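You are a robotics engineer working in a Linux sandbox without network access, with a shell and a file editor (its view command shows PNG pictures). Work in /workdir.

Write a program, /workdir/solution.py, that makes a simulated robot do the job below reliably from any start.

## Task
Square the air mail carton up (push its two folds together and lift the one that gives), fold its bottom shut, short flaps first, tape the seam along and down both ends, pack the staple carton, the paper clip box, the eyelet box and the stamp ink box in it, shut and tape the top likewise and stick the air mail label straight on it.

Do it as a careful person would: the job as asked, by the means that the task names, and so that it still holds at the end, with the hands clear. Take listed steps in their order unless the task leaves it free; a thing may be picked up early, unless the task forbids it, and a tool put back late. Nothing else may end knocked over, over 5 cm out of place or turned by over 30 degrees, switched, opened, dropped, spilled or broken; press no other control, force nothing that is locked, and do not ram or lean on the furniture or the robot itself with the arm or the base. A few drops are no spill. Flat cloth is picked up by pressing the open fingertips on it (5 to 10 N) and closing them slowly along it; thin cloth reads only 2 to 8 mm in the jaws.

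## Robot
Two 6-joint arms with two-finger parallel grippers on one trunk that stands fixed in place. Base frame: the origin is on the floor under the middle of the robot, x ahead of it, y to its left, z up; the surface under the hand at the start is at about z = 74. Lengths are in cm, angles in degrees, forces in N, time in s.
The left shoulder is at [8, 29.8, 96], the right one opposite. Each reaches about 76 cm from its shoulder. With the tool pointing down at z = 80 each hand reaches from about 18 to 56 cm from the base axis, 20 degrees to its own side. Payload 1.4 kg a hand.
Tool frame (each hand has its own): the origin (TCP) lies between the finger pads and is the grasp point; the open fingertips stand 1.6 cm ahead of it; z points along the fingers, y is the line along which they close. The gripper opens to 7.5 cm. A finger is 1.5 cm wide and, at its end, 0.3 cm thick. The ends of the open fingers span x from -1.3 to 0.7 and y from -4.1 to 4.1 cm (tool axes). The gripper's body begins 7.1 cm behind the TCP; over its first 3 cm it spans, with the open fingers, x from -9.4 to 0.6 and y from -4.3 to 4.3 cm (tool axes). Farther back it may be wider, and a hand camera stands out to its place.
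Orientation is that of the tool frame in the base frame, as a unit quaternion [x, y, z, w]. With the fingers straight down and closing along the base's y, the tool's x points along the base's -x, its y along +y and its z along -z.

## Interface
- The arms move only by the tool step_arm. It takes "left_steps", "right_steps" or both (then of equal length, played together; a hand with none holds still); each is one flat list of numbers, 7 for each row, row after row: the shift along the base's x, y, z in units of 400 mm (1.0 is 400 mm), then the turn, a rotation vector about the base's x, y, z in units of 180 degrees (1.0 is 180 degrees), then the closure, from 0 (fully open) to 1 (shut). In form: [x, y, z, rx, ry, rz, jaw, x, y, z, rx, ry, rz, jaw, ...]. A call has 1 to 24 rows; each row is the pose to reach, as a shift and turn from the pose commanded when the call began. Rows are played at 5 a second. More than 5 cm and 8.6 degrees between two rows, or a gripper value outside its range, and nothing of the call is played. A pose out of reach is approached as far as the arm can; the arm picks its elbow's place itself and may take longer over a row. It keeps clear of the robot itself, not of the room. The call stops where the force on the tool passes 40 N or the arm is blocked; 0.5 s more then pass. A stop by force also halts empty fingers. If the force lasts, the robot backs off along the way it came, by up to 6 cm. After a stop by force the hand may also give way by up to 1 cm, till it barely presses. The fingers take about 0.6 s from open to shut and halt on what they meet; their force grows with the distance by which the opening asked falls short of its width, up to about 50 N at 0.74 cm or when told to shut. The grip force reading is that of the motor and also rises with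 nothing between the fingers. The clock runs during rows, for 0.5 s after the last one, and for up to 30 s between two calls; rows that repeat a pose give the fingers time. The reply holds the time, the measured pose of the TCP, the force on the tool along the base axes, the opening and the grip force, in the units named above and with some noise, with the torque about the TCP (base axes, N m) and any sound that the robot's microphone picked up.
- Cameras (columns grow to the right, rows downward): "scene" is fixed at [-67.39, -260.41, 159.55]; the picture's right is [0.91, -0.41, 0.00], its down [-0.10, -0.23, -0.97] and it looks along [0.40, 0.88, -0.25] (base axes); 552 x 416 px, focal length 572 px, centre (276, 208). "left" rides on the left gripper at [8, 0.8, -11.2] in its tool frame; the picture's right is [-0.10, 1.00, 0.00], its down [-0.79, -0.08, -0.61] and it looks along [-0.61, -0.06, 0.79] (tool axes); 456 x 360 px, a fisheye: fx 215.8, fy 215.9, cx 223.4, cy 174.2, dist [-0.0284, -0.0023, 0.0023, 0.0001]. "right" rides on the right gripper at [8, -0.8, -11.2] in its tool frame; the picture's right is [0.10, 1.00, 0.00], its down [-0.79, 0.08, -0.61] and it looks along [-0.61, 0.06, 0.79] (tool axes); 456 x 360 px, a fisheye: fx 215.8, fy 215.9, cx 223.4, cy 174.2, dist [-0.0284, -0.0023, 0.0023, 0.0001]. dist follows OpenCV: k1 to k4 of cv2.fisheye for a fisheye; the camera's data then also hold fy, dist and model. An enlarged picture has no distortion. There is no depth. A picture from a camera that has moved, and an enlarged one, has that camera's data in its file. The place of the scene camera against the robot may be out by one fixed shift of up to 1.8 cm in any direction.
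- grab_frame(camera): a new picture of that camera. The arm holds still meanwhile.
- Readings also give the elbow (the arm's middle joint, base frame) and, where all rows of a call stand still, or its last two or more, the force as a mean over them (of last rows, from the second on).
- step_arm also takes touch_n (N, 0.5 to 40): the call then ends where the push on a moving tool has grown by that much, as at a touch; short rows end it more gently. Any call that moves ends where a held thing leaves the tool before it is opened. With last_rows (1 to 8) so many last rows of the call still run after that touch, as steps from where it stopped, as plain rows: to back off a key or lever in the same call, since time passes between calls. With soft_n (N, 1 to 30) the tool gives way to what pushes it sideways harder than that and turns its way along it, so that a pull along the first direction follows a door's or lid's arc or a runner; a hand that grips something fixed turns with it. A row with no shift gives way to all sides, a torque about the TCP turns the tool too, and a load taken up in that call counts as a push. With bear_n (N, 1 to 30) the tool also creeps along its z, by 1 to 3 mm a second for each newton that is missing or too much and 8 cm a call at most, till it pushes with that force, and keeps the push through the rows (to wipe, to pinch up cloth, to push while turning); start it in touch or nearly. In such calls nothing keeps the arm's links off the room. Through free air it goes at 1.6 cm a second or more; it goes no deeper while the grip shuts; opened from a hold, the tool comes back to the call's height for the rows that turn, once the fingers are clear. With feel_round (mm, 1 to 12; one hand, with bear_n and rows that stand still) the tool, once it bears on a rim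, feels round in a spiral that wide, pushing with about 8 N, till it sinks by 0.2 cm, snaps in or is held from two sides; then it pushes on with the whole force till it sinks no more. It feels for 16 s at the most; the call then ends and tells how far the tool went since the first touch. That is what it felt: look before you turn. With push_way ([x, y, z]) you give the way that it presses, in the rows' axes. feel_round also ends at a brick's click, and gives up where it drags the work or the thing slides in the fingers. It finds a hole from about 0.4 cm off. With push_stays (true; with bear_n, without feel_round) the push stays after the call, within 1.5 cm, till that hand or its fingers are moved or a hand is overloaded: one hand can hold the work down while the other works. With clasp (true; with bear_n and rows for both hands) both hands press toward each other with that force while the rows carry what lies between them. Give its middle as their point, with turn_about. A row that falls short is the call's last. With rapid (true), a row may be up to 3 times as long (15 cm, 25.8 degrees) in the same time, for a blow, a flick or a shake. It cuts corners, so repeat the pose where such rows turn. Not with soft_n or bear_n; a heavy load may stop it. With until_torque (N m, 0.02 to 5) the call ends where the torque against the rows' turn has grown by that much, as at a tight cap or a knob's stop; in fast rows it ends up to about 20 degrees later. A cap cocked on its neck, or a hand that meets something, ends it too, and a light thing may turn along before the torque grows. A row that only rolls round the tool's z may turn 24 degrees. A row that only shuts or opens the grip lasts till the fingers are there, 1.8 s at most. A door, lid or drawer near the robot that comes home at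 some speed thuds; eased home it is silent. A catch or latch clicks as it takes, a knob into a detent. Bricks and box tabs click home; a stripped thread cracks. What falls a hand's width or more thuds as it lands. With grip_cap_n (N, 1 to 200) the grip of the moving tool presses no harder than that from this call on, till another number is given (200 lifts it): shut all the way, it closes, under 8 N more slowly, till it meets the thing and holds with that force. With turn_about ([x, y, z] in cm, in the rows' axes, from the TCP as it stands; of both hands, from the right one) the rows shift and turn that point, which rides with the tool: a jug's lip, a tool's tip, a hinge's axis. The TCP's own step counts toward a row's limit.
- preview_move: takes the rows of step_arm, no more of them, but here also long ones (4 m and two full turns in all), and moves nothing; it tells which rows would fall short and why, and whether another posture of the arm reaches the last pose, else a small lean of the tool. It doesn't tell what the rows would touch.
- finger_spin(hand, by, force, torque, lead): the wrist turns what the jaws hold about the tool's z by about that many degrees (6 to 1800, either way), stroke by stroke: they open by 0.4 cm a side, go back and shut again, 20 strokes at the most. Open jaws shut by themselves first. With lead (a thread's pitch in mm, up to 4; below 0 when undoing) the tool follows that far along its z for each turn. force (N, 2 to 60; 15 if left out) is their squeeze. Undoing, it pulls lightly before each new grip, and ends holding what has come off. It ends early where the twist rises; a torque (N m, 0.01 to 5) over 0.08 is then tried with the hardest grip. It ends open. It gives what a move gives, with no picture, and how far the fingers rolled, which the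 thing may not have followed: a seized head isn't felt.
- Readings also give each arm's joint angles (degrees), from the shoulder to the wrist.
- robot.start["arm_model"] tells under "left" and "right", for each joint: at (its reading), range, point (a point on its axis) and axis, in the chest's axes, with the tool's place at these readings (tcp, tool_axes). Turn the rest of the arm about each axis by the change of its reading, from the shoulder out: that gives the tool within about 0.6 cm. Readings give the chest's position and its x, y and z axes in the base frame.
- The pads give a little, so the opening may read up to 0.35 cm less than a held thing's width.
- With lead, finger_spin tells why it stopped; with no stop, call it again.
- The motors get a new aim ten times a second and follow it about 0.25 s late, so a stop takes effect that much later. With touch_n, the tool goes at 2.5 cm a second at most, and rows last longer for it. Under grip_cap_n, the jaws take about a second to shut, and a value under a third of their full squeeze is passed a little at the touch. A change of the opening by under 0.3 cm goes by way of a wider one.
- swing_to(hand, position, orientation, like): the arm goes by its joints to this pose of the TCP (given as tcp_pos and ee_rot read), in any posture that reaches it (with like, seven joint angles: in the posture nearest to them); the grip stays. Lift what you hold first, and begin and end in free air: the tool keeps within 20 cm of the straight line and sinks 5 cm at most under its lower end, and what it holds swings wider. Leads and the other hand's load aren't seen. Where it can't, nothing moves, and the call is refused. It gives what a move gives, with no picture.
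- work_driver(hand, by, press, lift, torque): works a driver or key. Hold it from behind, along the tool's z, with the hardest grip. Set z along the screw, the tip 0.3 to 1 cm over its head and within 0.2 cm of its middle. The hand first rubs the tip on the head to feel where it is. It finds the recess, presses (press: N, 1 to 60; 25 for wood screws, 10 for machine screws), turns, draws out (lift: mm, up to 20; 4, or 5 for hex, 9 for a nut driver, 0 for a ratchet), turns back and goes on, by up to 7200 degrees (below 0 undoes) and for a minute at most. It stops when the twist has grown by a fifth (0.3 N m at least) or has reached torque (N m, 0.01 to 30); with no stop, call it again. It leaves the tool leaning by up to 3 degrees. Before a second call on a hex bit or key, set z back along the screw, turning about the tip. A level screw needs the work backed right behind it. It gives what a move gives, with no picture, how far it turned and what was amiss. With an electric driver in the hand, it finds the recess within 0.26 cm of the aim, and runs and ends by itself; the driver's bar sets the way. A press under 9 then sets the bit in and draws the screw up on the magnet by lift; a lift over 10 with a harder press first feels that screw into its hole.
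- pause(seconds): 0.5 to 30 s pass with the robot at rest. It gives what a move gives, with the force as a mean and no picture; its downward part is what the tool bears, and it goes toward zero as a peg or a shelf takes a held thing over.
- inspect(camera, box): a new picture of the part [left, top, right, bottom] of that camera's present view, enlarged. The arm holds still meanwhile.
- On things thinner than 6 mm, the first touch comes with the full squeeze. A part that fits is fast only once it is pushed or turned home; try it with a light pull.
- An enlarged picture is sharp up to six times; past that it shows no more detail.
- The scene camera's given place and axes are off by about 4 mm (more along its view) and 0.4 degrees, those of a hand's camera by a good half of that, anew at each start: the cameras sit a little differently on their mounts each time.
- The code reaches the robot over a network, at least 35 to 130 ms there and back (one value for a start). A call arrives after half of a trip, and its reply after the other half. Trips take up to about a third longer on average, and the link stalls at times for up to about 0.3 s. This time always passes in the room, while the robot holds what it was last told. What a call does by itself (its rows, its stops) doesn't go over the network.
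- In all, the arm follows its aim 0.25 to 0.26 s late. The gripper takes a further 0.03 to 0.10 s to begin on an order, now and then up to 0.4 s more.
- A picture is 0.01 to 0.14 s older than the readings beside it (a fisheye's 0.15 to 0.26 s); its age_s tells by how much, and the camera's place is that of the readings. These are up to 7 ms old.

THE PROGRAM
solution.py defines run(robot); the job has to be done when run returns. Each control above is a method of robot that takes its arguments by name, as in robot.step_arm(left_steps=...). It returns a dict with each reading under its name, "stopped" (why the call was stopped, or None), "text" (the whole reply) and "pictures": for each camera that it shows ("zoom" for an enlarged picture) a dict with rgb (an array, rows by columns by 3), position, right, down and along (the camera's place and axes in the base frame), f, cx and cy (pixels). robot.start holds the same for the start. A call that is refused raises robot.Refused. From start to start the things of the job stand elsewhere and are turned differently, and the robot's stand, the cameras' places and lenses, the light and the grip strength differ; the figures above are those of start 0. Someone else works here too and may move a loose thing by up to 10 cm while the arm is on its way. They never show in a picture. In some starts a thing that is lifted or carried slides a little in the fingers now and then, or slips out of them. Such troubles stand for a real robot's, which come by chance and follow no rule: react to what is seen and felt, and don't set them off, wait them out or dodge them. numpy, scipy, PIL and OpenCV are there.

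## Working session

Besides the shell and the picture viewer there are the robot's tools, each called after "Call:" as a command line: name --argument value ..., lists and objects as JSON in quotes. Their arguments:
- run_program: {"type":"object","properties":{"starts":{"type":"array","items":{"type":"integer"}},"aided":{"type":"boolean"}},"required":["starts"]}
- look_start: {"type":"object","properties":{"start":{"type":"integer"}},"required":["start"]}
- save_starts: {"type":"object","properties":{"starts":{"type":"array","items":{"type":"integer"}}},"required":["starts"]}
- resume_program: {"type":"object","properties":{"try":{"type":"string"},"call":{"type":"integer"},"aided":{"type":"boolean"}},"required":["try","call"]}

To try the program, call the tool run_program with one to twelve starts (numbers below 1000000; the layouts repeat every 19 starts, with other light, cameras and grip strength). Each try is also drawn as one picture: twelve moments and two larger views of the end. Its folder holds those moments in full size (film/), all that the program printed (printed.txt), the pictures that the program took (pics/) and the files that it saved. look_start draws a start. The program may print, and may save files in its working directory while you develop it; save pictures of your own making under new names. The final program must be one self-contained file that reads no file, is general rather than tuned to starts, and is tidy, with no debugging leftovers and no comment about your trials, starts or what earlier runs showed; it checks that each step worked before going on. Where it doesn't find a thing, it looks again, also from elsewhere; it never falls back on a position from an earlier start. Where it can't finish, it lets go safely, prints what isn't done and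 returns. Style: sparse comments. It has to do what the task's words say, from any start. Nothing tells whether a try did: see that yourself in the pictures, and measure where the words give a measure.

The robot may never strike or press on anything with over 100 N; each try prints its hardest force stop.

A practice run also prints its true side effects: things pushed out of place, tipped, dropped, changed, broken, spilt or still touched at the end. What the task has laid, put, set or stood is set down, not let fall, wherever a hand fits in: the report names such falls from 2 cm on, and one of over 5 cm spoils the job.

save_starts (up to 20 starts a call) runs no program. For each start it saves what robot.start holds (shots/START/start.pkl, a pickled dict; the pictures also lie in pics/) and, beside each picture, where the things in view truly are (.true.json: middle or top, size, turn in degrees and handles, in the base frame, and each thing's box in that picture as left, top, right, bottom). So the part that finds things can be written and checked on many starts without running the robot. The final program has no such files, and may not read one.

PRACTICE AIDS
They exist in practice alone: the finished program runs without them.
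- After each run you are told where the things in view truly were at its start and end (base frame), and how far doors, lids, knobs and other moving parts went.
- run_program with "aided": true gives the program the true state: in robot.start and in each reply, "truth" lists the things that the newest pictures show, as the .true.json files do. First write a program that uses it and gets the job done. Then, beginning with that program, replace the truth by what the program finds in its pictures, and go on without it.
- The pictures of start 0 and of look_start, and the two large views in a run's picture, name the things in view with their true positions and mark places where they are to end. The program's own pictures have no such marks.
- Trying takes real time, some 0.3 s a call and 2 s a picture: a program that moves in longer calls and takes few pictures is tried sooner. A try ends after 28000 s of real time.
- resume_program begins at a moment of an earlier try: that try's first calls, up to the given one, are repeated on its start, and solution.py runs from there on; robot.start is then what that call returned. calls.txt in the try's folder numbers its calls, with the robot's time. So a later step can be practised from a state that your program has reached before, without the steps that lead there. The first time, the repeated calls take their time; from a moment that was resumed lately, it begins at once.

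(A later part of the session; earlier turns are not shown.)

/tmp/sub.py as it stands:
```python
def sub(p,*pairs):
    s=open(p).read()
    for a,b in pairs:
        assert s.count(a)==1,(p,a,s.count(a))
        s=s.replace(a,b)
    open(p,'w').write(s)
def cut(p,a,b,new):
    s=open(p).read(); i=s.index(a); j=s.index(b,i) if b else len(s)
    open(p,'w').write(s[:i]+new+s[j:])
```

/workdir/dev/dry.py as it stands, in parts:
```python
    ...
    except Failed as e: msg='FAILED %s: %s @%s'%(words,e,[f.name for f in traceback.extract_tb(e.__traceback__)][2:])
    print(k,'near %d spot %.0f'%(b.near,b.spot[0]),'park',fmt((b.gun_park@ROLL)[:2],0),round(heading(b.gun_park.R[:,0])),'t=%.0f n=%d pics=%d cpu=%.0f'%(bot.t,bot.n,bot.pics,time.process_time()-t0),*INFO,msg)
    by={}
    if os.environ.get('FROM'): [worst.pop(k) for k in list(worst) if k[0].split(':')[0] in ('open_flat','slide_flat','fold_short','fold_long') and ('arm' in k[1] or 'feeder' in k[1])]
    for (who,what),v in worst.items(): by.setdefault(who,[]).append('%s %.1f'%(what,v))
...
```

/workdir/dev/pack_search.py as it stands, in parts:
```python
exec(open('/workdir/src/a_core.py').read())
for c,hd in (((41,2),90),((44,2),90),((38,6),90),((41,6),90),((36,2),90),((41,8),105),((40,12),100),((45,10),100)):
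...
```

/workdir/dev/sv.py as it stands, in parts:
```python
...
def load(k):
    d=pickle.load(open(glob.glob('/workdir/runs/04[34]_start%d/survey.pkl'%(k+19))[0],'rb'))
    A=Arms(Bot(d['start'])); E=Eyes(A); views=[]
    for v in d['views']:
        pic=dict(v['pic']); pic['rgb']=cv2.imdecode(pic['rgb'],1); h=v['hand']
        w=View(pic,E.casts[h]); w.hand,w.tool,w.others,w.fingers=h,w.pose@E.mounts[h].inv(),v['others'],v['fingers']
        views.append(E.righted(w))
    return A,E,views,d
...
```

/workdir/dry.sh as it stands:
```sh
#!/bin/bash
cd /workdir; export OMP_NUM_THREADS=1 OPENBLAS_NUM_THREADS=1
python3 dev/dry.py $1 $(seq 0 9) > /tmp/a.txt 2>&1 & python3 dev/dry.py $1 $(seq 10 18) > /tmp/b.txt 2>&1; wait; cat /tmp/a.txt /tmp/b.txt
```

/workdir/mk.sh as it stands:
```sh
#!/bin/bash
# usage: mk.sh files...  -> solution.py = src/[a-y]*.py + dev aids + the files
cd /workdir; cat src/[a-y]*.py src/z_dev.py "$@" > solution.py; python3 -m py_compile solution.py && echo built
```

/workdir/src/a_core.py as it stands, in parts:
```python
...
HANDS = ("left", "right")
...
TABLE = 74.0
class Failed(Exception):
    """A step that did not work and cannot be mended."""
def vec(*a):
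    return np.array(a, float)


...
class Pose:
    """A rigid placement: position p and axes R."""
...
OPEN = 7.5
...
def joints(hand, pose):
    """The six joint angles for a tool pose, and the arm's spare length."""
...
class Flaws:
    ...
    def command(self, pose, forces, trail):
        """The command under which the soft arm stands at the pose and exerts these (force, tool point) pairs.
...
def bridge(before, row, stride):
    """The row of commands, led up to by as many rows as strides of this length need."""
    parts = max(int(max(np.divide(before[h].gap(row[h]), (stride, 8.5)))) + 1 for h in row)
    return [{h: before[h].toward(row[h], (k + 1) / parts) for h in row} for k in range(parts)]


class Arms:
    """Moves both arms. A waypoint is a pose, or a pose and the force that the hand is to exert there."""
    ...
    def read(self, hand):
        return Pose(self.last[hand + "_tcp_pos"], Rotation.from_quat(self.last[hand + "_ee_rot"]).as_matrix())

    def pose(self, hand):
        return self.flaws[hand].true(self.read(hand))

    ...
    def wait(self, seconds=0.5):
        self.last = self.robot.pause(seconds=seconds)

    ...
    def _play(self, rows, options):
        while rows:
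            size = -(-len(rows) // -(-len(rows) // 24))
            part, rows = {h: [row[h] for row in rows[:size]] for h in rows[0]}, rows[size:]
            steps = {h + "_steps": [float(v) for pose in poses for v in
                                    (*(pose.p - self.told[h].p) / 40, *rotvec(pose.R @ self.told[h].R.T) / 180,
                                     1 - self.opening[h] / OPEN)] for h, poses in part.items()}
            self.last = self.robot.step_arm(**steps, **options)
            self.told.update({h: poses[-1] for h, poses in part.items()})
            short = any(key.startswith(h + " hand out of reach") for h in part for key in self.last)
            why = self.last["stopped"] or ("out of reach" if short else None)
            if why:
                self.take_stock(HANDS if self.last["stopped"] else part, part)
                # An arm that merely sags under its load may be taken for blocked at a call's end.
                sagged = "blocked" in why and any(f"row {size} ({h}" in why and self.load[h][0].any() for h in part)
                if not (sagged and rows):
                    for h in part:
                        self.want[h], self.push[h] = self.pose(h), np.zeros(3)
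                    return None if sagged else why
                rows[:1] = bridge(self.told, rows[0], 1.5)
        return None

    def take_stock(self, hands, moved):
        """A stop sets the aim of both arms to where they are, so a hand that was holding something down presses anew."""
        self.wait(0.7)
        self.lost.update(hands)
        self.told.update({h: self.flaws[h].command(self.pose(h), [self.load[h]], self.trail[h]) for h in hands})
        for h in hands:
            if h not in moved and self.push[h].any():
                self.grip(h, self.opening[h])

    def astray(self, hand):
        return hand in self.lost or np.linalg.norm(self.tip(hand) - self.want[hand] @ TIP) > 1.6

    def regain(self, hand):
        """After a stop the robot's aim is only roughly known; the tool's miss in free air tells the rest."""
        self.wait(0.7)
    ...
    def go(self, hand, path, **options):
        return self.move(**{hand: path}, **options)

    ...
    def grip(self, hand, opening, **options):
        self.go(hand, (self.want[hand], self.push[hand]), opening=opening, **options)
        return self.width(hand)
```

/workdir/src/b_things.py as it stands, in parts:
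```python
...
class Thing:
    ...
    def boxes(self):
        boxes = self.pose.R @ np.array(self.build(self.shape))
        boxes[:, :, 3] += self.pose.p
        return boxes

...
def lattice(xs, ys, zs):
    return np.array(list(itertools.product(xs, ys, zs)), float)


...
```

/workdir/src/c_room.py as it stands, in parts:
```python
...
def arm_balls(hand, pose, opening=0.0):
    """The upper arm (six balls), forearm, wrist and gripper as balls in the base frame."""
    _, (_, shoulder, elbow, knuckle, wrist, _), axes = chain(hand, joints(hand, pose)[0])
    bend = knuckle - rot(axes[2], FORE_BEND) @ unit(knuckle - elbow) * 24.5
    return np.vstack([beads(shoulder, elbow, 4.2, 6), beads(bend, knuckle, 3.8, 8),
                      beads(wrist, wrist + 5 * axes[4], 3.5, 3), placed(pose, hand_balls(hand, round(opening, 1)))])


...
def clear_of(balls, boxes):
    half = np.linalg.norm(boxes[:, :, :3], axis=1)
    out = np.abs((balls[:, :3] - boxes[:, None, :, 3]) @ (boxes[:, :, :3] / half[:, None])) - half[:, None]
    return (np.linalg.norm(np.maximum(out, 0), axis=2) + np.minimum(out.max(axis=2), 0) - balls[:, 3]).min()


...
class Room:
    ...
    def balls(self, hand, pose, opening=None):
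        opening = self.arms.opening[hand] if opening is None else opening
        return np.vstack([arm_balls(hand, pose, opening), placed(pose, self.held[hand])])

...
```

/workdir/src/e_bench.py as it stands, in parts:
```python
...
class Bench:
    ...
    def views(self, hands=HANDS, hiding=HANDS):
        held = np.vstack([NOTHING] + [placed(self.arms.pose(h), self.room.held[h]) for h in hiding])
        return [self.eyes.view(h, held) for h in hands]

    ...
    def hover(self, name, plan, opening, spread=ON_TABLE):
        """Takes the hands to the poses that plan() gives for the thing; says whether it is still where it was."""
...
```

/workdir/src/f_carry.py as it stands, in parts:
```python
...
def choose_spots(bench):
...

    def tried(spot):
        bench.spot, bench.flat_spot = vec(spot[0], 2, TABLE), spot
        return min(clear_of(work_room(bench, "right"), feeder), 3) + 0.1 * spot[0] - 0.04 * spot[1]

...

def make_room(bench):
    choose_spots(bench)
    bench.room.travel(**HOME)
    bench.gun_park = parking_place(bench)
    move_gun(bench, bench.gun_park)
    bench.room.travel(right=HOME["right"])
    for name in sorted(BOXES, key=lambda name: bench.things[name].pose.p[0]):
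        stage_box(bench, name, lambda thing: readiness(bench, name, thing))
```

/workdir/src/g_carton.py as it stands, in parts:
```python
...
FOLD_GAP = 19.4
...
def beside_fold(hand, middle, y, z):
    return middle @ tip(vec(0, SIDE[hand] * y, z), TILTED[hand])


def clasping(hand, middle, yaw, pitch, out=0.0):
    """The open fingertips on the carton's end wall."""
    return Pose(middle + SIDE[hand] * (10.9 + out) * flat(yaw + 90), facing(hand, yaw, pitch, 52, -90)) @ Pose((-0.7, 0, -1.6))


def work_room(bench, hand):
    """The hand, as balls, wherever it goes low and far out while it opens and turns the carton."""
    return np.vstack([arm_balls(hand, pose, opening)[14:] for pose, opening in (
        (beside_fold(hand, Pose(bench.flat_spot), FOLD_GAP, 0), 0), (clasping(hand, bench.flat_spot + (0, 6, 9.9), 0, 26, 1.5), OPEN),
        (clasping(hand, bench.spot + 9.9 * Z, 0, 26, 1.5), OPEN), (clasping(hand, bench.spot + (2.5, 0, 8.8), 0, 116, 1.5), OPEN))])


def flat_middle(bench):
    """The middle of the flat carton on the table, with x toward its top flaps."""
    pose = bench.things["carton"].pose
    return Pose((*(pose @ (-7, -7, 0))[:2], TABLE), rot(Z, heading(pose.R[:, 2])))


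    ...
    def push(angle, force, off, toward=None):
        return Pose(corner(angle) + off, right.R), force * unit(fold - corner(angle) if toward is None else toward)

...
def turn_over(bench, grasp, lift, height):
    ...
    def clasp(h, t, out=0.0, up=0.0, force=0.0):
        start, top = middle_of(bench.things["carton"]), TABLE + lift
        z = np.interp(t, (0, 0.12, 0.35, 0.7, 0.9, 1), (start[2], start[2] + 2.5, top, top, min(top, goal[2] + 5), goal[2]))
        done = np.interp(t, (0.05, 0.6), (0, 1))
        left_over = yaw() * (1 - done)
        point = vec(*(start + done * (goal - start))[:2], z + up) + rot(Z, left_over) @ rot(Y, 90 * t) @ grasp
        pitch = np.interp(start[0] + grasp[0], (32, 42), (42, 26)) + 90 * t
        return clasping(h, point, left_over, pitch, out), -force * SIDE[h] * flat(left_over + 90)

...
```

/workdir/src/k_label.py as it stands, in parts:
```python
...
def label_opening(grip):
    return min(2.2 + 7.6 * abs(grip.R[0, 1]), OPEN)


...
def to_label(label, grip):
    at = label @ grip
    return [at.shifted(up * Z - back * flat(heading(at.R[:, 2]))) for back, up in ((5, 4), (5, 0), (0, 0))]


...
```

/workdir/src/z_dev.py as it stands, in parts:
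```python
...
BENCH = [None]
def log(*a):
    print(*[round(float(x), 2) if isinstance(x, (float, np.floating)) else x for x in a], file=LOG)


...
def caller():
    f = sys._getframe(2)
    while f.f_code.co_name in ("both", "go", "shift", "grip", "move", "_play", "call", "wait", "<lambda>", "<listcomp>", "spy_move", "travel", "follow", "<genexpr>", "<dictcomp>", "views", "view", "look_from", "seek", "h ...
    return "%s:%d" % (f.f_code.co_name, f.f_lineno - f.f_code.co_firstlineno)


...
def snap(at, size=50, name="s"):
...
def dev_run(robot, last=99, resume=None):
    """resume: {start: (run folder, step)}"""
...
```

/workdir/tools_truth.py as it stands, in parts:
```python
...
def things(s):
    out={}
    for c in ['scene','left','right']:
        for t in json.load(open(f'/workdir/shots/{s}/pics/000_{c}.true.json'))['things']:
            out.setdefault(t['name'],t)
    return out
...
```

```bash
cd /workdir && python3 - <<'E'
exec(open('/tmp/sub.py').read())
cut('src/a_core.py','''            if why:
                self.take_stock''','''    def astray''','''            if why:
                # An arm that merely sags under its load may be taken for blocked at a call's end.
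                sagged = "blocked" in why and any(f"row {size} ({h}" in why and self.load[h][0].any() for h in part)
                self._take_stock(part, go_on=sagged and rows)
                if not (sagged and rows):
                    return None if sagged else why
                rows[:1] = bridge(self.told, rows[0], 1.5)
        return None

    def _take_stock(self, moved, go_on):
        """A stop sets both arms' aims to where they are, so a hand that was holding something down presses anew."""
        hands = HANDS if self.last["stopped"] else moved
        pressing = {h: self.told[h] for h in hands if h not in moved and self.push[h].any()}
        self.wait(0.7)
        self.lost.update(hands)
        for h in hands:
            self.told[h] = self.flaws[h].command(self.pose(h), [self.load[h]], self.trail[h])
            if h in moved and not go_on:
                self.want[h], self.push[h] = self.pose(h), np.zeros(3)
        if pressing:
            self._play(bridge(self.told, pressing, 1.5), {})

''')
sub('dev/dry.py',("'near %d spot %.0f'%(b.near,b.spot[0])","'near %d spot %.0f fy %.0f'%(b.near,b.spot[0],b.flat_spot[1])"),("('arm' in k[1] or 'feeder' in k[1])]","'arm' in k[1] or k[0] in ('let_go','take_label','dab')]"))
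E
sed -n '/def _play/,/def go/p' src/a_core.py; FROM=1 ./dry.sh 11 | cut -c1-200
```

```text
    def _play(self, rows, options):
        while rows:
            size = -(-len(rows) // -(-len(rows) // 24))
            part, rows = {h: [row[h] for row in rows[:size]] for h in rows[0]}, rows[size:]
            steps = {h + "_steps": [float(v) for pose in poses for v in
                                    (*(pose.p - self.told[h].p) / 40, *rotvec(pose.R @ self.told[h].R.T) / 180,
                                     1 - self.opening[h] / OPEN)] for h, poses in part.items()}
            self.last = self.robot.step_arm(**steps, **options)
            self.told.update({h: poses[-1] for h, poses in part.items()})
            short = any(key.startswith(h + " hand out of reach") for h in part for key in self.last)
            why = self.last["stopped"] or ("out of reach" if short else None)
            if why:
                # An arm that merely sags under its load may be taken for blocked at a call's end.
                sagged = "blocked" in why and any(f"row {size} ({h}" in why and self.load[h][0].any() for h in part)
                self._take_stock(part, go_on=sagged and rows)
                if not (sagged and rows):
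                    return None if sagged else why
                rows[:1] = bridge(self.told, rows[0], 1.5)
        return None

    def _take_stock(self, moved, go_on):
        """A stop sets both arms' aims to where they are, so a hand that was holding something down presses anew."""
        hands = HANDS if self.last["stopped"] else moved
        pressing = {h: self.told[h] for h in hands if h not in moved and self.push[h].any()}
        self.wait(0.7)
        self.lost.update(hands)
        for h in hands:
            self.told[h] = self.flaws[h].command(self.pose(h), [self.load[h]], self.trail[h])
            if h in moved and not go_on:
                self.want[h], self.push[h] = self.pose(h), np.zeros(3)
        if pressing:
            self._play(bridge(self.told, pressing, 1.5), {})

    def astray(self, hand):
        return hand in self.lost or np.linalg.norm(self.tip(hand) - self.want[hand] @ TIP) > 1.6

    def regain(self, hand):
        """After a stop the robot's aim is only roughly known; the tool's miss in free air tells the rest."""
        self.wait(0.7)
        pose, want, told = self.pose(hand), self.want[hand], self.told[hand]
        self.told[hand] = Pose(told.p + pose.p - want.p, pose.R @ want.R.T @ told.R)
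        self.lost.discard(hand)
        self.go(hand, want, speed=8, hold=1)

    def go(self, hand, path, **options):
0 near 20 spot 42 fy -2 park (36 -40) 43 t=802 n=433 pics=110 cpu=12 tape(42 2 144) tape(42 2 140) label skew 0 pitch 30 hd 80 
1 near 18 spot 42 fy 0 park (28 -34) 67 t=775 n=420 pics=108 cpu=11 tape(42 2 144) tape(42 2 140) label skew 10 pitch 30 hd 70 
    take_up: r-robot -0.6; turn_over: r-gun 0.6; set_down: r-robot -0.6
2 near 25 spot 42 fy -2 park (31 -52) 25 t=818 n=439 pics=110 cpu=11 tape(42 2 144) tape(42 2 140) label skew 0 pitch 40 hd 80 
    set_down: r-feeder 1.0; take_up: l-stamp 1.4, r-feeder 1.0; turn_over: l-margin 9.7
3 near 25 spot 42 fy -2 park (37 -40) 49 t=822 n=455 pics=116 cpu=12 tape(42 2 144) tape(42 2 140) label skew 0 pitch 20 hd 80 
4 near 20 spot 42 fy 3 park (34 -38) 67 t=770 n=419 pics=108 cpu=11 tape(42 2 144) tape(42 2 140) label skew 10 pitch 40 hd 70 
    turn_over: r-feeder 1.2
5 near 16 spot 39 fy -1 park (36 -38) 43 t=811 n=445 pics=114 cpu=12 tape(39 2 144) tape(39 2 144) label skew 10 pitch 40 hd 70 
    turn_over: l-table 1.4, r-table 1.4, r-label 0.5
6 near 15 spot 36 fy -2 park (35 -40) 43 t=809 n=449 pics=112 cpu=12 tape(38 -2 136) tape(38 -2 136) label skew 20 pitch 50 hd 70 
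    turn_over: l-table 1.1, r-table 1.1; fold_long: r-margin 9.4
7 near 15 spot 42 fy -2 park (35 -40) 43 t=798 n=436 pics=110 cpu=12 tape(42 2 144) tape(42 2 140) label skew 20 pitch 50 hd 70 
8 near 20 spot 42 fy -2 park (36 -40) 43 t=788 n=422 pics=108 cpu=12 tape(42 2 144) tape(42 2 140) label skew 0 pitch 20 hd 80 
9 near 30 spot 43 fy -2 park (36 -40) 43 t=832 n=461 pics=114 cpu=12 tape(43 2 144) tape(43 2 140) label skew 0 pitch 20 hd 80 
10 near 30 spot 43 fy -2 park (36 -40) 49 t=807 n=446 pics=112 cpu=12 tape(43 2 144) tape(43 2 140) label skew 0 pitch 20 hd 80 
11 near 17 spot 42 fy -2 park (31 -40) 43 t=824 n=448 pics=112 cpu=12 tape(42 2 144) tape(42 2 140) label skew 0 pitch 30 hd 80 
    take_up: r-robot -0.6; set_down: r-robot -0.6
12 near 20 spot 42 fy 0 park (34 -38) 49 t=806 n=447 pics=112 cpu=11 tape(42 2 144) tape(42 2 140) label skew 0 pitch 40 hd 80 
13 near 17 spot 42 fy -2 park (37 -40) 49 t=787 n=431 pics=110 cpu=11 tape(42 2 144) tape(42 2 140) label skew 0 pitch 20 hd 80 
    take_up: l-stamp 1.4
14 near 25 spot 42 fy -2 park (37 -40) 49 t=776 n=423 pics=112 cpu=11 tape(42 2 144) tape(42 2 140) label skew -10 pitch 20 hd 90 
    take_up: l-stamp 1.1
15 near 16 spot 42 fy -2 park (28 -40) 55 t=802 n=448 pics=112 cpu=12 tape(42 2 144) tape(42 2 140) label skew 20 pitch 40 hd 70 
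16 near 25 spot 42 fy -2 park (37 -40) 49 t=815 n=451 pics=114 cpu=12 tape(42 2 144) tape(42 2 140) label skew 0 pitch 20 hd 80 
17 near 20 spot 42 fy -2 park (36 -40) 49 t=825 n=462 pics=120 cpu=13 tape(42 2 144) tape(42 2 140) label skew 0 pitch 30 hd 80 
18 near 25 spot 42 fy -2 park (37 -40) 49 t=825 n=459 pics=114 cpu=13 tape(42 2 144) tape(42 2 140) label skew 10 pitch 50 hd 70 
    take_up: r-label 1.3
```

```bash
cd /workdir && cat > /tmp/dp.py <<'E'
_dm=Arms.move
def dm2(self,left=None,right=None,**k):
    why=_dm(self,left,right,**k); b=BENCH[0]
    if right is not None and 'turn_over' in caller():
        for i,w in enumerate(right if isinstance(right,list) else [right]):
            w=w[0] if isinstance(w,tuple) else w; B=b.room.balls('right',w)
            for n,o in (('label',b.things['label'].boxes()),('feeder',b.room.fixed['feeder']),('gun',b.things['gun'].boxes())):
                c=clear_of(B[6:],np.array(o))
                if c<1.6: print('  ',caller(),i,n,round(c,1),w.p,np.round(joints('right',w)[0]))
    return why
Arms.move=dm2
E
cp /tmp/dp.py dev/dry_patch.py; python3 dev/dry.py 7 5 4 1 | cut -c1-160; rm dev/dry_patch.py
```

```text
   turn_over:26 9 label 1.6 [ 41.75 -10.59  83.25] [  5.  56.  87.  67. 145.  97.]
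   turn_over:27 0 label 0.5 [ 41.75 -10.59  82.05] [  5.  57.  86.  66. 145.  97.]
   turn_over:29 0 label 0.5 [ 41.75 -10.59  82.05] [  5.  57.  86.  66. 145.  97.]
   turn_over:29 1 label 0.7 [ 41.75 -12.09  82.65] [  3.  57.  86.  69. 144.  94.]
5 near 16 spot 39 fy -1 park (36 -38) 43 t=493 n=287 pics=75 cpu=9 tape(39 2 144) 
    dm2: r-table -0.1, r-gun -1.0, l-paper -1.5, l-table -1.3, l-eyelet -1.7, arms -1.4, l-armcarton -0.6, r-armcarton -2.5, r-label 0.5, l-staple -1.7, l-stamp
   turn_over:29 1 feeder 1.2 [ 44.72 -12.09  82.67] [  3.  60.  78.  69. 143.  94.]
4 near 20 spot 42 fy 3 park (34 -38) 67 t=467 n=263 pics=69 cpu=8 tape(42 2 144) 
    dm2: r-table -0.1, r-gun -1.0, l-stamp -1.8, l-table -0.4, arms -1.4, l-armcarton -0.6, r-armcarton -2.5, r-feeder 1.2, l-staple -1.7, l-paper -1.4, l-eyele
   turn_over:22 18 gun 1.4 [ 39.61 -14.55  86.88] [ -0.  27. 150. -54. 140.  84.]
   turn_over:22 19 gun 0.9 [ 38.63 -14.09  87.1 ] [  0.  30. 152. -61. 142.  90.]
   turn_over:25 0 gun 0.6 [ 38.63 -12.09  84.1 ] [  4.  40. 151. -72. 138.  93.]
1 near 18 spot 42 fy 0 park (28 -34) 67 t=466 n=263 pics=69 cpu=8 tape(42 2 144) 
    dm2: r-gun -3.6, r-table -0.1, r-robot -0.6, l-table -0.6, l-eyelet -1.7, arms -1.4, l-armcarton -0.6, r-armcarton -2.5, l-staple -1.7, l-paper -1.4, l-stam
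```

```bash
cd /workdir && python3 - <<'E'
exec(open('/tmp/sub.py').read())
cut('src/g_carton.py','def work_room','def flat_middle','''def clasp_pitch(point):
    return np.interp(point[0], (32, 42), (42, 26))


def work_room(bench, hand):
    """The hand, as balls, wherever it goes low and far out while it opens and turns the carton."""
    starts = (bench.flat_spot + (0, 6, 9.9), bench.spot + (0, 0, 9.9), bench.spot + (-3, 0, 9.9))
    clasps = [(point, clasp_pitch(point)) for point in starts] + [(bench.spot + (2.5, 0, 7.6), clasp_pitch(starts[2]) + 90)]
    return np.vstack([arm_balls(hand, beside_fold(hand, Pose(bench.flat_spot), FOLD_GAP, 0))[14:]]
                     + [arm_balls(hand, clasping(hand, point, 0, pitch, 1.5), OPEN)[14:] for point, pitch in clasps])


''')
sub('src/g_carton.py',('''        pitch = np.interp(start[0] + grasp[0], (32, 42), (42, 26)) + 90 * t
        return clasping(h, point, left_over, pitch, out),''','''        return clasping(h, point, left_over, clasp_pitch(start + grasp) + 90 * t, out),'''))
cut('src/f_carry.py','    def tried(spot):','def make_room','''    def tried(place):
        x, y, flat_y = place
        bench.spot, bench.flat_spot = vec(x, y, TABLE), vec(x, flat_y, TABLE)
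        return min(clear_of(work_room(bench, "right"), feeder), 2.7) + 0.15 * x - 0.15 * y - 0.04 * flat_y

    tried(max(lattice([x for x in far - np.arange(4) if x == far or x >= bench.near + 13], (2, 3, 4), range(-2, 4)), key=tried))


''')
sub('dev/dry.py',("'near %d spot %.0f fy %.0f'%(b.near,b.spot[0],b.flat_spot[1])","'spot %.0f %.0f fy %.0f'%(*b.spot[:2],b.flat_spot[1])"))
E
FROM=1 ./dry.sh 11 | cut -c1-170 | sed 's/t=.*cpu=[0-9]*//'
```

```text
0 spot 42 2 fy -2 park (36 -40) 43  tape(42 2 144) tape(42 2 140) label skew 0 pitch 30 hd 80 
1 spot 42 2 fy 0 park (34 -52) 25  tape(42 2 144) tape(42 2 140) label skew 0 pitch 50 hd 80 
    take_up: r-robot -0.6; set_down: r-robot -0.6
2 spot 42 2 fy -2 park (31 -52) 25  tape(42 2 144) tape(42 2 140) label skew 0 pitch 40 hd 80 
    set_down: r-feeder 1.0; take_up: l-stamp 1.4, r-feeder 1.0; turn_over: l-margin 9.7
3 spot 42 2 fy -2 park (37 -40) 49  tape(42 2 144) tape(42 2 140) label skew 0 pitch 20 hd 80 
4 spot 42 4 fy 3 park (34 -38) 67  tape(42 2 144) tape(42 2 140) label skew 10 pitch 40 hd 80 
    turn_over: l-margin 8.2
5 spot 42 3 fy 2 park (36 -38) 43  tape(42 2 144) tape(42 2 140) label skew 10 pitch 40 hd 70 
    open_flat: r-label 0.2; turn_over: r-feeder 1.0, r-label 0.9, l-margin 9.9
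6 spot 36 2 fy -2 park (35 -40) 43  tape(38 -2 136) tape(38 -2 136) label skew 20 pitch 50 hd 70 
    turn_over: l-table 1.1, r-table 1.1; fold_long: r-margin 9.4
7 spot 42 2 fy -2 park (35 -40) 43  tape(42 2 144) tape(42 2 140) label skew 20 pitch 50 hd 70 
8 spot 42 2 fy -2 park (36 -40) 43  tape(42 2 144) tape(42 2 140) label skew 0 pitch 20 hd 80 
9 spot 43 2 fy -2 park (36 -40) 43  tape(43 2 144) tape(43 2 140) label skew 0 pitch 20 hd 80 
10 spot 43 2 fy -2 park (36 -40) 49  tape(43 2 144) tape(43 2 140) label skew 0 pitch 20 hd 80 
11 spot 42 2 fy -2 park (31 -40) 43  tape(42 2 144) tape(42 2 140) label skew 0 pitch 30 hd 80 
    take_up: r-robot -0.6; set_down: r-robot -0.6
12 spot 42 2 fy -1 park (34 -40) 49  tape(42 2 144) tape(42 2 140) label skew 10 pitch 40 hd 70 
    set_down: r-label 1.3
13 spot 42 2 fy -2 park (37 -40) 49  tape(42 2 144) tape(42 2 140) label skew 0 pitch 20 hd 80 
14 spot 42 2 fy -2 park (37 -40) 49  tape(42 2 144) tape(42 2 140) label skew -10 pitch 20 hd 90 
    take_up: l-stamp 1.1
15 spot 42 2 fy -2 park (28 -40) 55  tape(42 2 144) tape(42 2 140) label skew 20 pitch 40 hd 70 
16 spot 42 2 fy -2 park (37 -40) 49  tape(42 2 144) tape(42 2 140) label skew 0 pitch 20 hd 80 
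17 spot 42 2 fy -2 park (36 -40) 49  tape(42 2 144) tape(42 2 140) label skew 0 pitch 30 hd 80 
18 spot 42 2 fy -2 park (37 -40) 49  tape(42 2 144) tape(42 2 140) label skew 10 pitch 50 hd 70 
    take_up: r-label 1.3
```

```bash
cd /workdir && python3 - <<'E'
exec(open('/tmp/sub.py').read())
cut('src/f_carry.py','    def tried(place):','def make_room','''    def tried(place):
        y, flat_x, flat_y = place
        bench.spot, bench.flat_spot = vec(far, y, TABLE), vec(flat_x, flat_y, TABLE)
        rooms = [min(clear_of(balls, feeder), 2.7) for balls in np.split(work_room(bench, "right"), 5)]
        return sum(rooms) - 0.3 * y + 0.15 * flat_x - 0.05 * flat_y

    tried(max(lattice((2, 3, 4), [x for x in far - np.arange(4) if x == far or x >= bench.near + 13], range(-2, 4)), key=tried))


''')
sub('dev/dry.py',("'spot %.0f %.0f fy %.0f'%(*b.spot[:2],b.flat_spot[1])","'spot %.0f %.0f flat %.0f %.0f'%(*b.spot[:2],*b.flat_spot[:2])"))
E
FROM=1 python3 dev/dry.py 11 1 4 5 12 7| cut -c1-170 | sed 's/t=.*cpu=[0-9]*//'
```

```text
1 spot 42 2 flat 42 0 park (34 -52) 25  tape(42 2 144) tape(42 2 140) label skew 0 pitch 50 hd 80 
    take_up: r-robot -0.6; set_down: r-robot -0.6
4 spot 42 4 flat 41 3 park (34 -38) 67  tape(42 2 144) tape(42 2 140) label skew 10 pitch 40 hd 80 
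    turn_over: l-margin 7.0
5 spot 42 2 flat 39 -1 park (36 -38) 43  tape(42 2 144) tape(42 2 140) label skew 10 pitch 40 hd 70 
    turn_over: l-margin 6.5, r-feeder 0.8, r-label 0.7
12 spot 42 2 flat 42 -1 park (34 -40) 49  tape(42 2 144) tape(42 2 140) label skew 10 pitch 40 hd 70 
    set_down: r-label 1.3
7 spot 42 2 flat 42 -2 park (35 -40) 43  tape(42 2 144) tape(42 2 140) label skew 20 pitch 50 hd 70 
```

```bash
cd /workdir && for s in 115 119 120 116; do echo -n "$s: "; awk '$4=="pause"{printf "%s@%s(%.1f) ", $1,$2,$2-t} {t=$2}' runs/052_start$s/calls.txt; echo; done
```

```text
115: 33@51.7(1.0) 49@78.5(1.0) 73@113.0(1.3) 82@135.0(4.6) 86@143.2(1.3) 88@145.4(1.2) 107@188.8(12.5) 117@214.7(8.5) 139@252.2(1.1) 143@265.2(1.5) 215@408.8(1.2) 220@414.7(1.1) 240@447.0(1.0) 261@486.3(1.1) 282@524.8(1.0) 314@579.3(3.6) 326@614.7(12.5) 336@641.0(8.6) 360@677.7(1.0) 364@689.8(1.6) 459@872.5(1.1) 
119: 33@52.9(1.1) 58@84.8(1.1) 72@106.5(1.2) 110@165.9(4.6) 131@216.1(12.6) 141@242.9(8.8) 163@281.8(1.1) 167@296.5(1.7) 243@453.1(1.2) 263@487.4(1.1) 283@522.2(1.2) 303@558.0(1.1) 320@587.7(3.6) 332@623.5(12.6) 336@631.0(1.3) 344@651.4(8.6) 369@694.1(1.1) 373@707.7(1.7) 440@841.4(1.3) 463@898.8(1.3) 472@909.1(1.1) 
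120: 33@51.1(1.1) 53@78.8(1.1) 67@97.0(1.0) 82@116.0(1.1) 112@164.5(4.6) 137@224.4(12.6) 147@250.5(8.6) 169@288.8(1.0) 173@302.5(1.6) 224@405.7(1.3) 250@454.3(1.1) 269@486.1(1.1) 289@522.9(1.1) 292@529.4(1.3) 301@543.2(1.3) 317@569.2(1.0) 330@594.7(1.3) 335@599.0(1.3) 341@606.1(1.1) 352@624.3(1.3) 358@637.7(1.3) 364@644.8(1.1) 367@648.6(1.3) 375@658.3(1.3) 387@672.9(1.1) 403@700.1(3.6) 411@727.8(12.6) 421@753.8(8.6) 443@792.2(1.0) 447@804.4(1.6) 501@911.0(1.3) 507@919.4(1.3) 546@1000.4(1.1) 
116: 26@36.0(1.4) 35@54.3(1.1) 50@80.4(1.1) 64@99.0(1.1) 103@162.6(4.7) 124@213.2(12.6) 134@239.7(8.7) 156@278.8(1.1) 161@295.3(1.7) 238@454.1(1.1) 257@486.0(1.1) 277@522.9(1.1) 297@558.2(1.1) 314@588.3(3.7) 322@617.9(12.7) 332@644.3(8.6) 358@690.7(1.1) 362@705.5(1.6) 459@905.2(1.1) 
```

```bash
cd /workdir && p(){ echo "== $1"; awk -v a=$2 -v b=$3 '$1>=a&&$1<=b{printf "%s:%s(%.1f) ", $1,substr($4,1,1),$2-t} {t=$2}' runs/052_start$1/calls.txt; echo; }; p 115 74 92; p 116 95 110; p 119 326 348; p 116 316 336; p 119 428 450; p 120 490 510; cat src/h_fold.py
```

```text
== 115
74:s(2.2) 75:s(1.1) 76:s(3.4) 77:s(1.6) 78:s(1.6) 79:s(2.6) 80:s(1.8) 81:s(3.1) 82:p(4.6) 83:s(3.2) 84:s(0.8) 85:s(2.9) 86:p(1.3) 87:s(1.0) 88:p(1.2) 89:s(1.0) 90:g(0.0) 91:g(0.2) 92:s(4.9) 
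== 116
95:s(2.3) 96:s(2.0) 97:s(1.3) 98:s(3.7) 99:s(1.6) 100:s(2.7) 101:s(1.8) 102:s(3.2) 103:p(4.7) 104:s(3.2) 105:s(0.9) 106:s(3.0) 107:g(0.1) 108:g(0.2) 109:s(5.2) 110:g(0.1) 
== 119
326:s(3.2) 327:g(0.2) 328:g(0.1) 329:s(3.0) 330:s(2.3) 331:s(2.8) 332:p(12.6) 333:s(2.9) 334:s(3.2) 335:g(0.1) 336:p(1.3) 337:g(0.2) 338:g(0.1) 339:s(5.3) 340:g(0.1) 341:g(0.1) 342:s(1.5) 343:s(4.5) 344:p(8.6) 345:s(3.1) 346:s(5.0) 347:g(0.1) 348:g(0.2) 
== 116
316:s(5.0) 317:s(4.6) 318:g(0.2) 319:g(0.1) 320:s(2.4) 321:s(2.8) 322:p(12.7) 323:s(2.8) 324:s(3.2) 325:g(0.2) 326:g(0.1) 327:s(5.2) 328:g(0.1) 329:g(0.2) 330:s(1.5) 331:s(4.5) 332:p(8.6) 333:s(3.1) 334:s(5.0) 335:g(0.2) 336:g(0.1) 
== 119
428:s(2.0) 429:s(1.0) 430:s(1.1) 431:s(2.2) 432:g(0.1) 433:g(0.2) 434:s(4.7) 435:s(4.1) 436:s(3.8) 437:g(0.2) 438:s(2.8) 439:s(1.3) 440:p(1.3) 441:s(1.8) 442:s(2.7) 443:g(0.2) 444:s(4.6) 445:s(4.2) 446:s(1.2) 447:g(0.1) 448:g(0.1) 449:s(2.3) 450:s(3.9) 
== 120
490:s(2.2) 491:g(0.0) 492:g(0.1) 493:s(3.0) 494:g(0.1) 495:g(0.1) 496:s(1.9) 497:s(4.9) 498:g(0.0) 499:s(2.9) 500:s(1.2) 501:p(1.3) 502:s(1.8) 503:s(2.6) 504:g(0.2) 505:s(1.0) 506:s(1.5) 507:p(1.3) 508:s(1.0) 509:g(0.1) 510:s(4.9) 


# ---------------------------------------------------------------- folding the flaps

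LONG, SHORT, SETTLE = (0, 2), (1, 3), 12
PLOUGH = {"left": vec(-5.2, 1.9, -2.5), "right": vec(0.65, -2.3, -3.5)}


def swung(inward, angle):
    """The way in which a flap points when it is folded so far."""
    return np.cos(np.radians(angle)) * Z + np.sin(np.radians(angle)) * inward


def flaps(bench, pair):
    carton = bench.things["carton"]
    return carton.shape[np.add(pair, upper(carton))]


def note_flaps(bench, pair, angles):
    carton = bench.things["carton"] = bench.things["carton"].at()
    carton.shape[np.add(pair, upper(carton))] = angles


def check_flaps(bench, pair):
    """Looks at these two upper flaps, which may be more open than is hoped, and gives their angles."""
    def agreement(angles):
        note_flaps(bench, pair, angles)
        carton, total = bench.things["carton"], 0
        for view in views:
            which, _, points, out = view.outline(carton.colours, carton.boxes())
            if len(which):
                miss = view.edges(carton.colours[which], points, out, 5)
                total += np.sum(np.abs(miss) < 2.5) - np.sum(miss > 99)
        return total

    views, hoped = [], flaps(bench, pair)
    for place in LOOKOUTS:
        views += bench.look_from(place)
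        bench.see("carton", views, LOOSE)
        best = flaps(bench, pair)
        for k in (0, 1):
            trials = [best] + [np.where(np.arange(2) == k, angle, best) for angle in np.arange(0, best[k] - 9, 6)]
            best = trials[np.argmax([agreement(angles) + 8 * (angles is best) for angles in trials])]
        note_flaps(bench, pair, best)
        if bench.see("carton", views, LOOSE):
            return flaps(bench, pair)
    note_flaps(bench, pair, hoped)
    bench.seek("carton", LOOSE)
    return flaps(bench, pair)


def reach_carton(bench, plan, slack):
    """Has the carton square before the robot and the shut hands at the planned poses beside it."""
    for _ in range(4):
        herd(bench, slack=slack)
        if bench.hover("carton", plan, 0, LOOSE):
            return
    raise Failed("the carton does not stay where it is seen")


def spread_long(bench):
    """Bends the long flaps outward from within, out of the short ones' way."""
    def at(h, out, up, force=(0, 0)):
        rim = rim_of(bench.things["carton"])
        R = facing(h, heading(rim.R[:, 0]) - 90, 84 + 12 * SIDE[h], 42, 90)
        return tip(rim @ (3 * SIDE[h], out * SIDE[h], up), R), rim.R @ (0, force[0] * SIDE[h], force[1])

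    def arc(h):
        last = -18 - 0.5 * max(flaps(bench, LONG).max(), 0)
        return [at(h, 6.7 - 4.6 * np.sin(a), 4.6 * np.cos(a), (3 * np.cos(a), 3 * np.sin(a)))
                for a in np.radians(np.linspace(45, last, 5))]

    reach_carton(bench, lambda: {h: at(h, 0, 10)[0] for h in HANDS}, 2)
    if not bench.both(lambda h: [at(h, 0, 3.4)] + arc(h), speed=7):
        bench.arms.wait(3)
    bench.both(lambda h: [at(h, 4, 4.6), at(h, 2, 10)], speed=10)
    note_flaps(bench, LONG, -5)


def fold_short(bench):
    """Bends both short flaps far past flat and holds them there, so that they spring back to level."""
    arms = bench.arms

    def at(h, angle, force=0.0, swing=42):
        rim = rim_of(bench.things["carton"])
        inward = -SIDE[h] * rim.R[:, 0]
        way = swung(inward, angle + 90)
        point = rim.p - 10.7 * inward - 0.4 * Z + 5.3 * swung(inward, angle) - 0.5 * way
        return tip(point, facing(h, heading(rim.R[:, 0]) - 90, 78 if swing > 30 else 88, swing, 90)), force * way

    def jams():
        return bench.both(lambda h: [at(h, -25)] + [at(h, angle, 3) for angle in (0, 20, 45)], speed=7) or not all(
            arms.pose(h).near(arms.want[h], 2.5, 20) for h in HANDS)

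    reach_carton(bench, lambda: {h: at(h, -50)[0].shifted(3 * Z) for h in HANDS}, 1)
    if jams():
        bench.both(lambda h: [at(h, -10), at(h, -50)[0].shifted(3 * Z)], speed=10)
        return False
    if not bench.both(lambda h: [at(h, 65, 3), at(h, 90, 3)] + [at(h, angle, 3, 24) for angle in (105, 125, 146)], speed=7):
        arms.wait(SETTLE)
    bench.both(lambda h: [at(h, angle, 0, 24) for angle in (120, 90, 55)] + [at(h, 60, 0, 50)[0].shifted(9.5 * Z)], speed=10)
    note_flaps(bench, SHORT, 93)
    return check_flaps(bench, SHORT).min() > 70


def fold_long(bench):
    """Ploughs the long flaps down with the sides of the fingers; they spring back to a roof."""
    arms = bench.arms

    def at(h, angle, share=0.0):
        rim = rim_of(bench.things["carton"])
        yaw, inward = heading(rim.R[:, 0]) - 90, -SIDE[h] * rim.R[:, 1]
        slope = np.interp(angle, (0, 30, 50, 70, 85), (45, 50, 62, 78, 86))
        R = facing(h, yaw, slope + 14, 55) if h == "left" else facing(h, yaw, 110 - slope, 55, 45)
        edge = rim @ (2.5 * SIDE[h], 7.2 * SIDE[h], 0) + FLAP * swung(inward, angle)
        way = np.clip(angle + 8, 35, 90)
        return Pose(edge - R @ PLOUGH[h], R), 7 * share / np.cos(np.radians(way - max(angle, 0))) * swung(inward, way + 90)

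    first = min(flaps(bench, LONG).min(), 20)
    reach_carton(bench, lambda: {h: at(h, first - 10)[0].shifted(6.5 * Z) for h in HANDS}, 2)
    arms.point.update(PLOUGH)
    if not (bench.both(lambda h: at(h, first - 10), speed=10) or bench.both(
            lambda h: [at(h, first + rise, share) for rise, share in ((0, 0.3), (8, 0.8), (20, 1))]
            + [at(h, angle, 1) for angle in (42, 55, 70, 88)], speed=4, hold=1)):
        arms.wait(8)
    bench.both(lambda h: [at(h, 70, 0.4), at(h, 50), at(h, 30), at(h, 30)[0].shifted(5 * Z)], speed=8)
    arms.point.update(left=TIP, right=TIP)
    note_flaps(bench, LONG, 52)
    return check_flaps(bench, LONG).min() > 40


def fold_shut(bench):
    for attempt in range(4):
        if attempt or upper(bench.things["carton"]) > 1:
            spread_long(bench)
        if fold_short(bench) and (fold_long(bench) or fold_long(bench)):
            return
    raise Failed("the flaps did not fold")
```

```bash
cd /workdir && cat src/k_label.py; for r in 053_start120 053_start115 051_start62 051_start63 051_start61 051_start58; do echo $r; grep -h "take_label\|SEE label\|FEEDER" runs/$r/log.txt | tail -7 | cut -c1-150 | sed 's/bt=.*//'; done
```

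```text
# ---------------------------------------------------------------- labelling

PEEL = vec(-1.9, 0, 0)


def label_grip(skew, pitch, roll):
    """The fingertips on the label's free end, which is bent up by the pitch about the feeder's edge."""
    return Pose(PEEL, rot(Y, pitch)) @ Pose(-1.9 * X, rot(Z, skew) @ frame(X, -Z) @ rot(Z, roll)) @ Pose(-1.6 * Z)


def label_opening(grip):
    return min(2.2 + 7.6 * abs(grip.R[0, 1]), OPEN)


def label_place(lid):
    return lid @ Pose((0, -2.9, 0.1))


def to_label(label, grip):
    at = label @ grip
    return [at.shifted(up * Z - back * flat(heading(at.R[:, 2]))) for back, up in ((5, 4), (5, 0), (0, 0))]


def off_feeder(label, grip):
    return [(label @ grip).shifted(up * Z - back * label.R[:, 0]) for back, up in ((3.5, 0.8), (5, 11))]


def laying(place, grip, angle):
    """The hand on the arc about the label's far end."""
    return place @ Pose(10 * (X - rot(Y, angle) @ X) - (0.6, 0, 0.35)) @ grip


def dabbing(place, along, up, force=0.0):
    return tip(place @ (along, 0, up), leaning(100, 42)), -force * Z


def label_plan(bench):
    """The grip to take the label with, the grip to lay it with and the carton's place that leave most room."""
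    room, label, carton, best = bench.room, bench.things["label"].pose, bench.things["carton"], (None, -np.inf)
    lids = [Pose((*bench.spot[:2], lid_of(carton).p[2]), rot(Z, yaw)) for yaw in (90, 80, 70)]
    for skew, roll in itertools.product((0, -10, 10, -20, 20, -30, 30), (90, -90)):
        grip = label_grip(skew, 22, roll)
        lid, lay = room.easiest("right", lids, lambda lid: [laying(label_place(lid), grip, a) for a in (0, 60)], ("carton",), 1.5, 2)
        herded = carton.at(lid @ lid_of(carton).inv() @ carton.pose)
        obstacles = np.vstack([room.obstacles(("label", "feeder", "carton")), herded.boxes()])
        for pitch in (20, 30, 40, 50):
            pick = label_grip(skew, pitch, roll)
            ease = room.ease("right", to_label(label, pick) + off_feeder(label, pick), obstacles, label_opening(pick))
            score = min(ease, lay, 2) - 0.01 * abs(skew) - 0.01 * pitch
            best = max(best, ((pick, grip, lid), score), key=lambda pair: pair[1])
    return best[0]


def take_label(bench, grip):
    """Pinches the label's free end and peels it off; says whether the feeder is then seen bare."""
    arms = bench.arms
    there = bench.hover("label", lambda: {"right": to_label(bench.things["label"].pose, grip)[0]}, label_opening(grip))
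    label = bench.things["label"].pose
    bench.room.fixed["feeder"] = FEEDER.at(label).boxes()
    if not there:
        return False
    arms.go("right", to_label(label, grip)[1:], speed=5, hold=1)
    arms.grip("right", 0)
    arms.go("right", off_feeder(label, grip)[0], speed=3)
    arms.go("right", off_feeder(label, grip)[1], speed=6, hold=1)
    return probed(bench.views(["right"]), label.p[None], label.R, LABEL.probes[:1])[0] < 0.3


def present_label(bench, grip):
    """Holds the label over its place."""
    def poses():
        place = label_place(lid_of(bench.things["carton"]))
        return {"left": dabbing(place, 12, 9)[0], "right": laying(place, grip, 75)}

    bench.room.held["right"] = placed(grip.inv(), beads(2 * PEEL, (2, 0, -6), 3.5, 3))
    bench.room.travel(**poses(), opening={"left": 3.5}, speed=12, spin=25, hold=1)
    bench.follow("carton", poses, None, LOOSE)


def lay_label(bench, grip):
    """Lowers the label from its far end on, presses it down with the left hand and draws the right one out."""
    arms, place = bench.arms, label_place(lid_of(bench.things["carton"]))

    def dab(along):
        arms.go("left", [arms.want["left"].shifted(1.5 * Z), dabbing(place, along, 1.5), dabbing(place, along, 0.3),
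                         dabbing(place, along, 0.3, 6)], speed=4, hold=1)

    arms.go("right", laying(place, grip, 55), speed=3, spin=15, hold=1)
    arms.go("right", [laying(place, grip, angle) for angle in (45, 35, 25, 15, 6)], speed=3, hold=1)
    arms.go("left", dabbing(place, 3, 2), speed=10)
    for along in (3, 0):
        dab(along)
    bench.room.held["right"] = NOTHING
    arms.shift("right", 0.5 * Z, opening=1.4, hold=2)
    arms.shift("right", -3.5 * place.R[:, 0], speed=2, hold=1)
    arms.shift("right", -6 * place.R[:, 0] + 4 * Z, speed=8)
    for along in (-3.2, -5.2, 1, 5.2):
        dab(along)
    arms.go("left", [arms.want["left"], dabbing(place, 12, 9)], speed=8)
    bench.things["label"] = LABEL.at(place)


def check_label(bench):
    views = []
    for place in LOOKOUTS[::-1]:
        views += bench.look_from(place)
        if bench.see("carton", views, LOOSE) and bench.see("label", views, radius=4):
            label = lid_of(bench.things["carton"]).inv() @ bench.things["label"].pose
            if abs(heading(label.R[:, 0])) < 8:
                return
    raise Failed("the label is not seen to sit straight on the carton")


def stick_label(bench):
    for attempt in range(4):
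        pick, grip, lid = label_plan(bench)
        herd(bench, lid)
        bench.room.travel(left=HOME["left"])
        if take_label(bench, pick.shifted(0.25 * attempt * X)):
            present_label(bench, grip)
            lay_label(bench, grip)
            return check_label(bench)
    raise Failed("the label did not come off the feeder")
053_start120
[452] SEE label (56.9 -41.6 81.5) hd -11  0.78/42 ERR(-0.1 -0.5 -0.0)(-0.0 0.0 0.9)
[453] take_label:8 | r (53.7 -41.0 82.8) e(0.1 0.1 0.1) F(-1 -0 0) w7.1  
[454] take_label:9 | r (53.5 -41.0 82.9) e(-0.1 0.1 0.2) F(-3 0 2) w0.0  
[455] take_label:10 | r (50.3 -40.5 83.5) e(0.1 -0.1 0.0) F(0 0 -1) w0.0  
[456] take_label:11 | r (48.7 -40.0 93.6) e(0.1 0.1 -0.2) F(0 0 0) w0.0  
FEEDER white (0.00)
[479] SEE label (38.5 1.9 84.6) hd 87  0.70/42 ERR(-0.2 0.1 0.1)(-0.0 -0.0 -0.2)
053_start115
[400] SEE label (43.5 -40.5 81.5) hd 1  0.69/34 ERR(-0.0 -0.5 -0.0)(-0.0 0.0 1.0)
[401] take_label:8 | r (39.9 -40.8 82.5) e(0.0 0.0 0.0) F(-1 0 1) w6.0  
[402] take_label:9 | r (40.1 -40.9 82.4) e(0.1 -0.1 -0.1) F(-1 -0 1) w0.0  
[403] take_label:10 | r (36.5 -40.8 83.2) e(0.1 0.0 -0.0) F(2 -0 -1) w0.0  
[404] take_label:11 | r (34.9 -40.8 93.3) e(-0.0 0.0 -0.1) F(0 -0 -2) w0.0  
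FEEDER white (0.00)
[426] SEE label (45.1 0.2 84.6) hd 68  0.83/34 ERR(0.1 0.0 0.1)(0.0 -0.0 1.1)
051_start62
[432] SEE label (57.8 -26.3 81.5) hd -16  0.78/39 ERR(-0.1 -0.0 -0.0)(-0.0 0.0 0.6)
[433] take_label:8 | r (54.4 -25.5 82.6) e(0.0 0.0 0.1) F(-2 1 0) w6.0  bb=90 
[434] take_label:9 | r (54.4 -25.6 82.5) e(0.0 -0.0 0.1) F(-1 0 1) w0.0  bb=90 
[435] take_label:10 | r (50.9 -24.7 83.3) e(-0.1 -0.2 0.1) F(1 -0 -2) w0.0  bb=90 
[436] take_label:11 | r (49.6 -24.1 93.5) e(-0.0 0.0 0.1) F(-1 -1 -2) w0.0  
FEEDER white (0.00)
[459] SEE label (45.3 0.4 84.6) hd 69  0.83/34 ERR(-0.3 0.1 0.1)(0.0 -0.0 1.2)
051_start63
[26] SEE label (56.6 -41.3 81.5) hd -12  ERR(-0.4 -0.2 -0.0)(-0.0 0.0 0.1)
051_start61
[399] SEE label (53.4 -35.5 81.5) hd 1  0.74/40 ERR(-0.1 -0.5 -0.0)(-0.0 0.0 1.2)
[400] take_label:8 | r (50.1 -35.8 82.9) e(0.0 0.0 0.2) F(-1 0 -0) w7.1  
[401] take_label:9 | r (50.9 -35.9 83.7) e(0.8 -0.2 1.0) F(-1 0 1) w0.0  
[402] take_label:10 | r (46.7 -35.8 83.4) e(0.1 0.1 -0.1) F(1 0 -2) w0.0  
[403] take_label:11 | r (45.0 -35.9 93.4) e(-0.1 -0.0 -0.3) F(-1 1 -1) w0.0  
FEEDER white (0.00)
[425] SEE label (45.4 1.3 84.6) hd 77  0.88/37 ERR(-0.2 -0.1 0.1)(-0.0 -0.0 0.8)
051_start58
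[415] SEE label (43.4 -40.4 81.5) hd 0  0.77/37 ERR(-0.1 -0.4 -0.0)(-0.0 0.0 0.2)
[416] take_label:8 | r (39.9 -40.5 82.3) e(0.0 0.0 -0.1) F(-1 0 1) w6.0  
[417] take_label:9 | r (39.9 -40.6 82.4) e(0.1 -0.0 -0.0) F(-2 0 1) w0.0  
[418] take_label:10 | r (36.3 -40.6 83.0) e(-0.0 -0.0 -0.2) F(1 -0 -2) w0.0  
[419] take_label:11 | r (35.0 -40.6 93.4) e(0.2 -0.0 0.0) F(1 0 -1) w0.0  
FEEDER white (0.00)
[441] SEE label (45.3 0.1 84.6) hd 68  0.76/31 ERR(-0.2 -0.2 0.1)(0.0 -0.0 0.3)
```

```bash
cd /workdir && grep "CHECKPOINT 10" runs/053_start120/log.txt; grep -n "def snap" -A14 src/z_dev.py; cat > dev/r4.py <<'E'
def take_label(bench, grip):
    arms = bench.arms
    there = bench.hover("label", lambda: {"right": to_label(bench.things["label"].pose, grip)[0]}, label_opening(grip))
    label = bench.things["label"].pose
    log("GRIP skew %.0f pitch %.0f" % (np.degrees(np.arcsin(grip.R[1,2])), np.degrees(np.arcsin(abs(grip.R[0,1])))))
    arms.go("right", to_label(label, grip)[1:], speed=5, hold=1)
    for w in (7, 6, 5, 4, 3, 2, 1, 0):
        arms.grip("right", w, hold=2)
        snap(label @ (-3, 0, 0), 22, 'lab%d' % w); bench.views(["right"])
    raise Failed("enough")
def run(robot): dev_run(robot, 10, resume={120: ("053_start120", 10)})
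E
./mk.sh dev/r4.py
```

```text
CHECKPOINT 10 call 449 t=827 cpu=26
216:def snap(at, size=50, name="s"):
217-    A, c = BENCH[0].arms, SCENE[0]
218-    d = np.array(at) - c["position"]
219-    z = d @ c["along"]
220-    u, v, s = c["cx"] + c["f"] * (d @ c["right"]) / z, c["cy"] + c["f"] * (d @ c["down"]) / z, c["f"] * size / z / 2
221-    pic = A.robot.inspect(camera="scene", box=[int(max(u - s, 0)), int(max(v - .75 * s, 0)), int(min(u + s, 552)), int(min(v + .75 * s, 416))])["pictures"]["zoom"]
222-    cv2.imwrite("s_%03d_%s.png" % (A.robot.n, name), pic["rgb"][:, :, ::-1])
223-
224-
225-SCENE = [None]
226-KINDS = {"carton": CARTON, "gun": GUN, "label": LABEL, "poster": POSTER, **{n: small_box(n) for n in BOXES}}
227-
228-
229-def pack(o):
230-    if isinstance(o, Pose): return ("__pose__", o.p, o.R)
built
```

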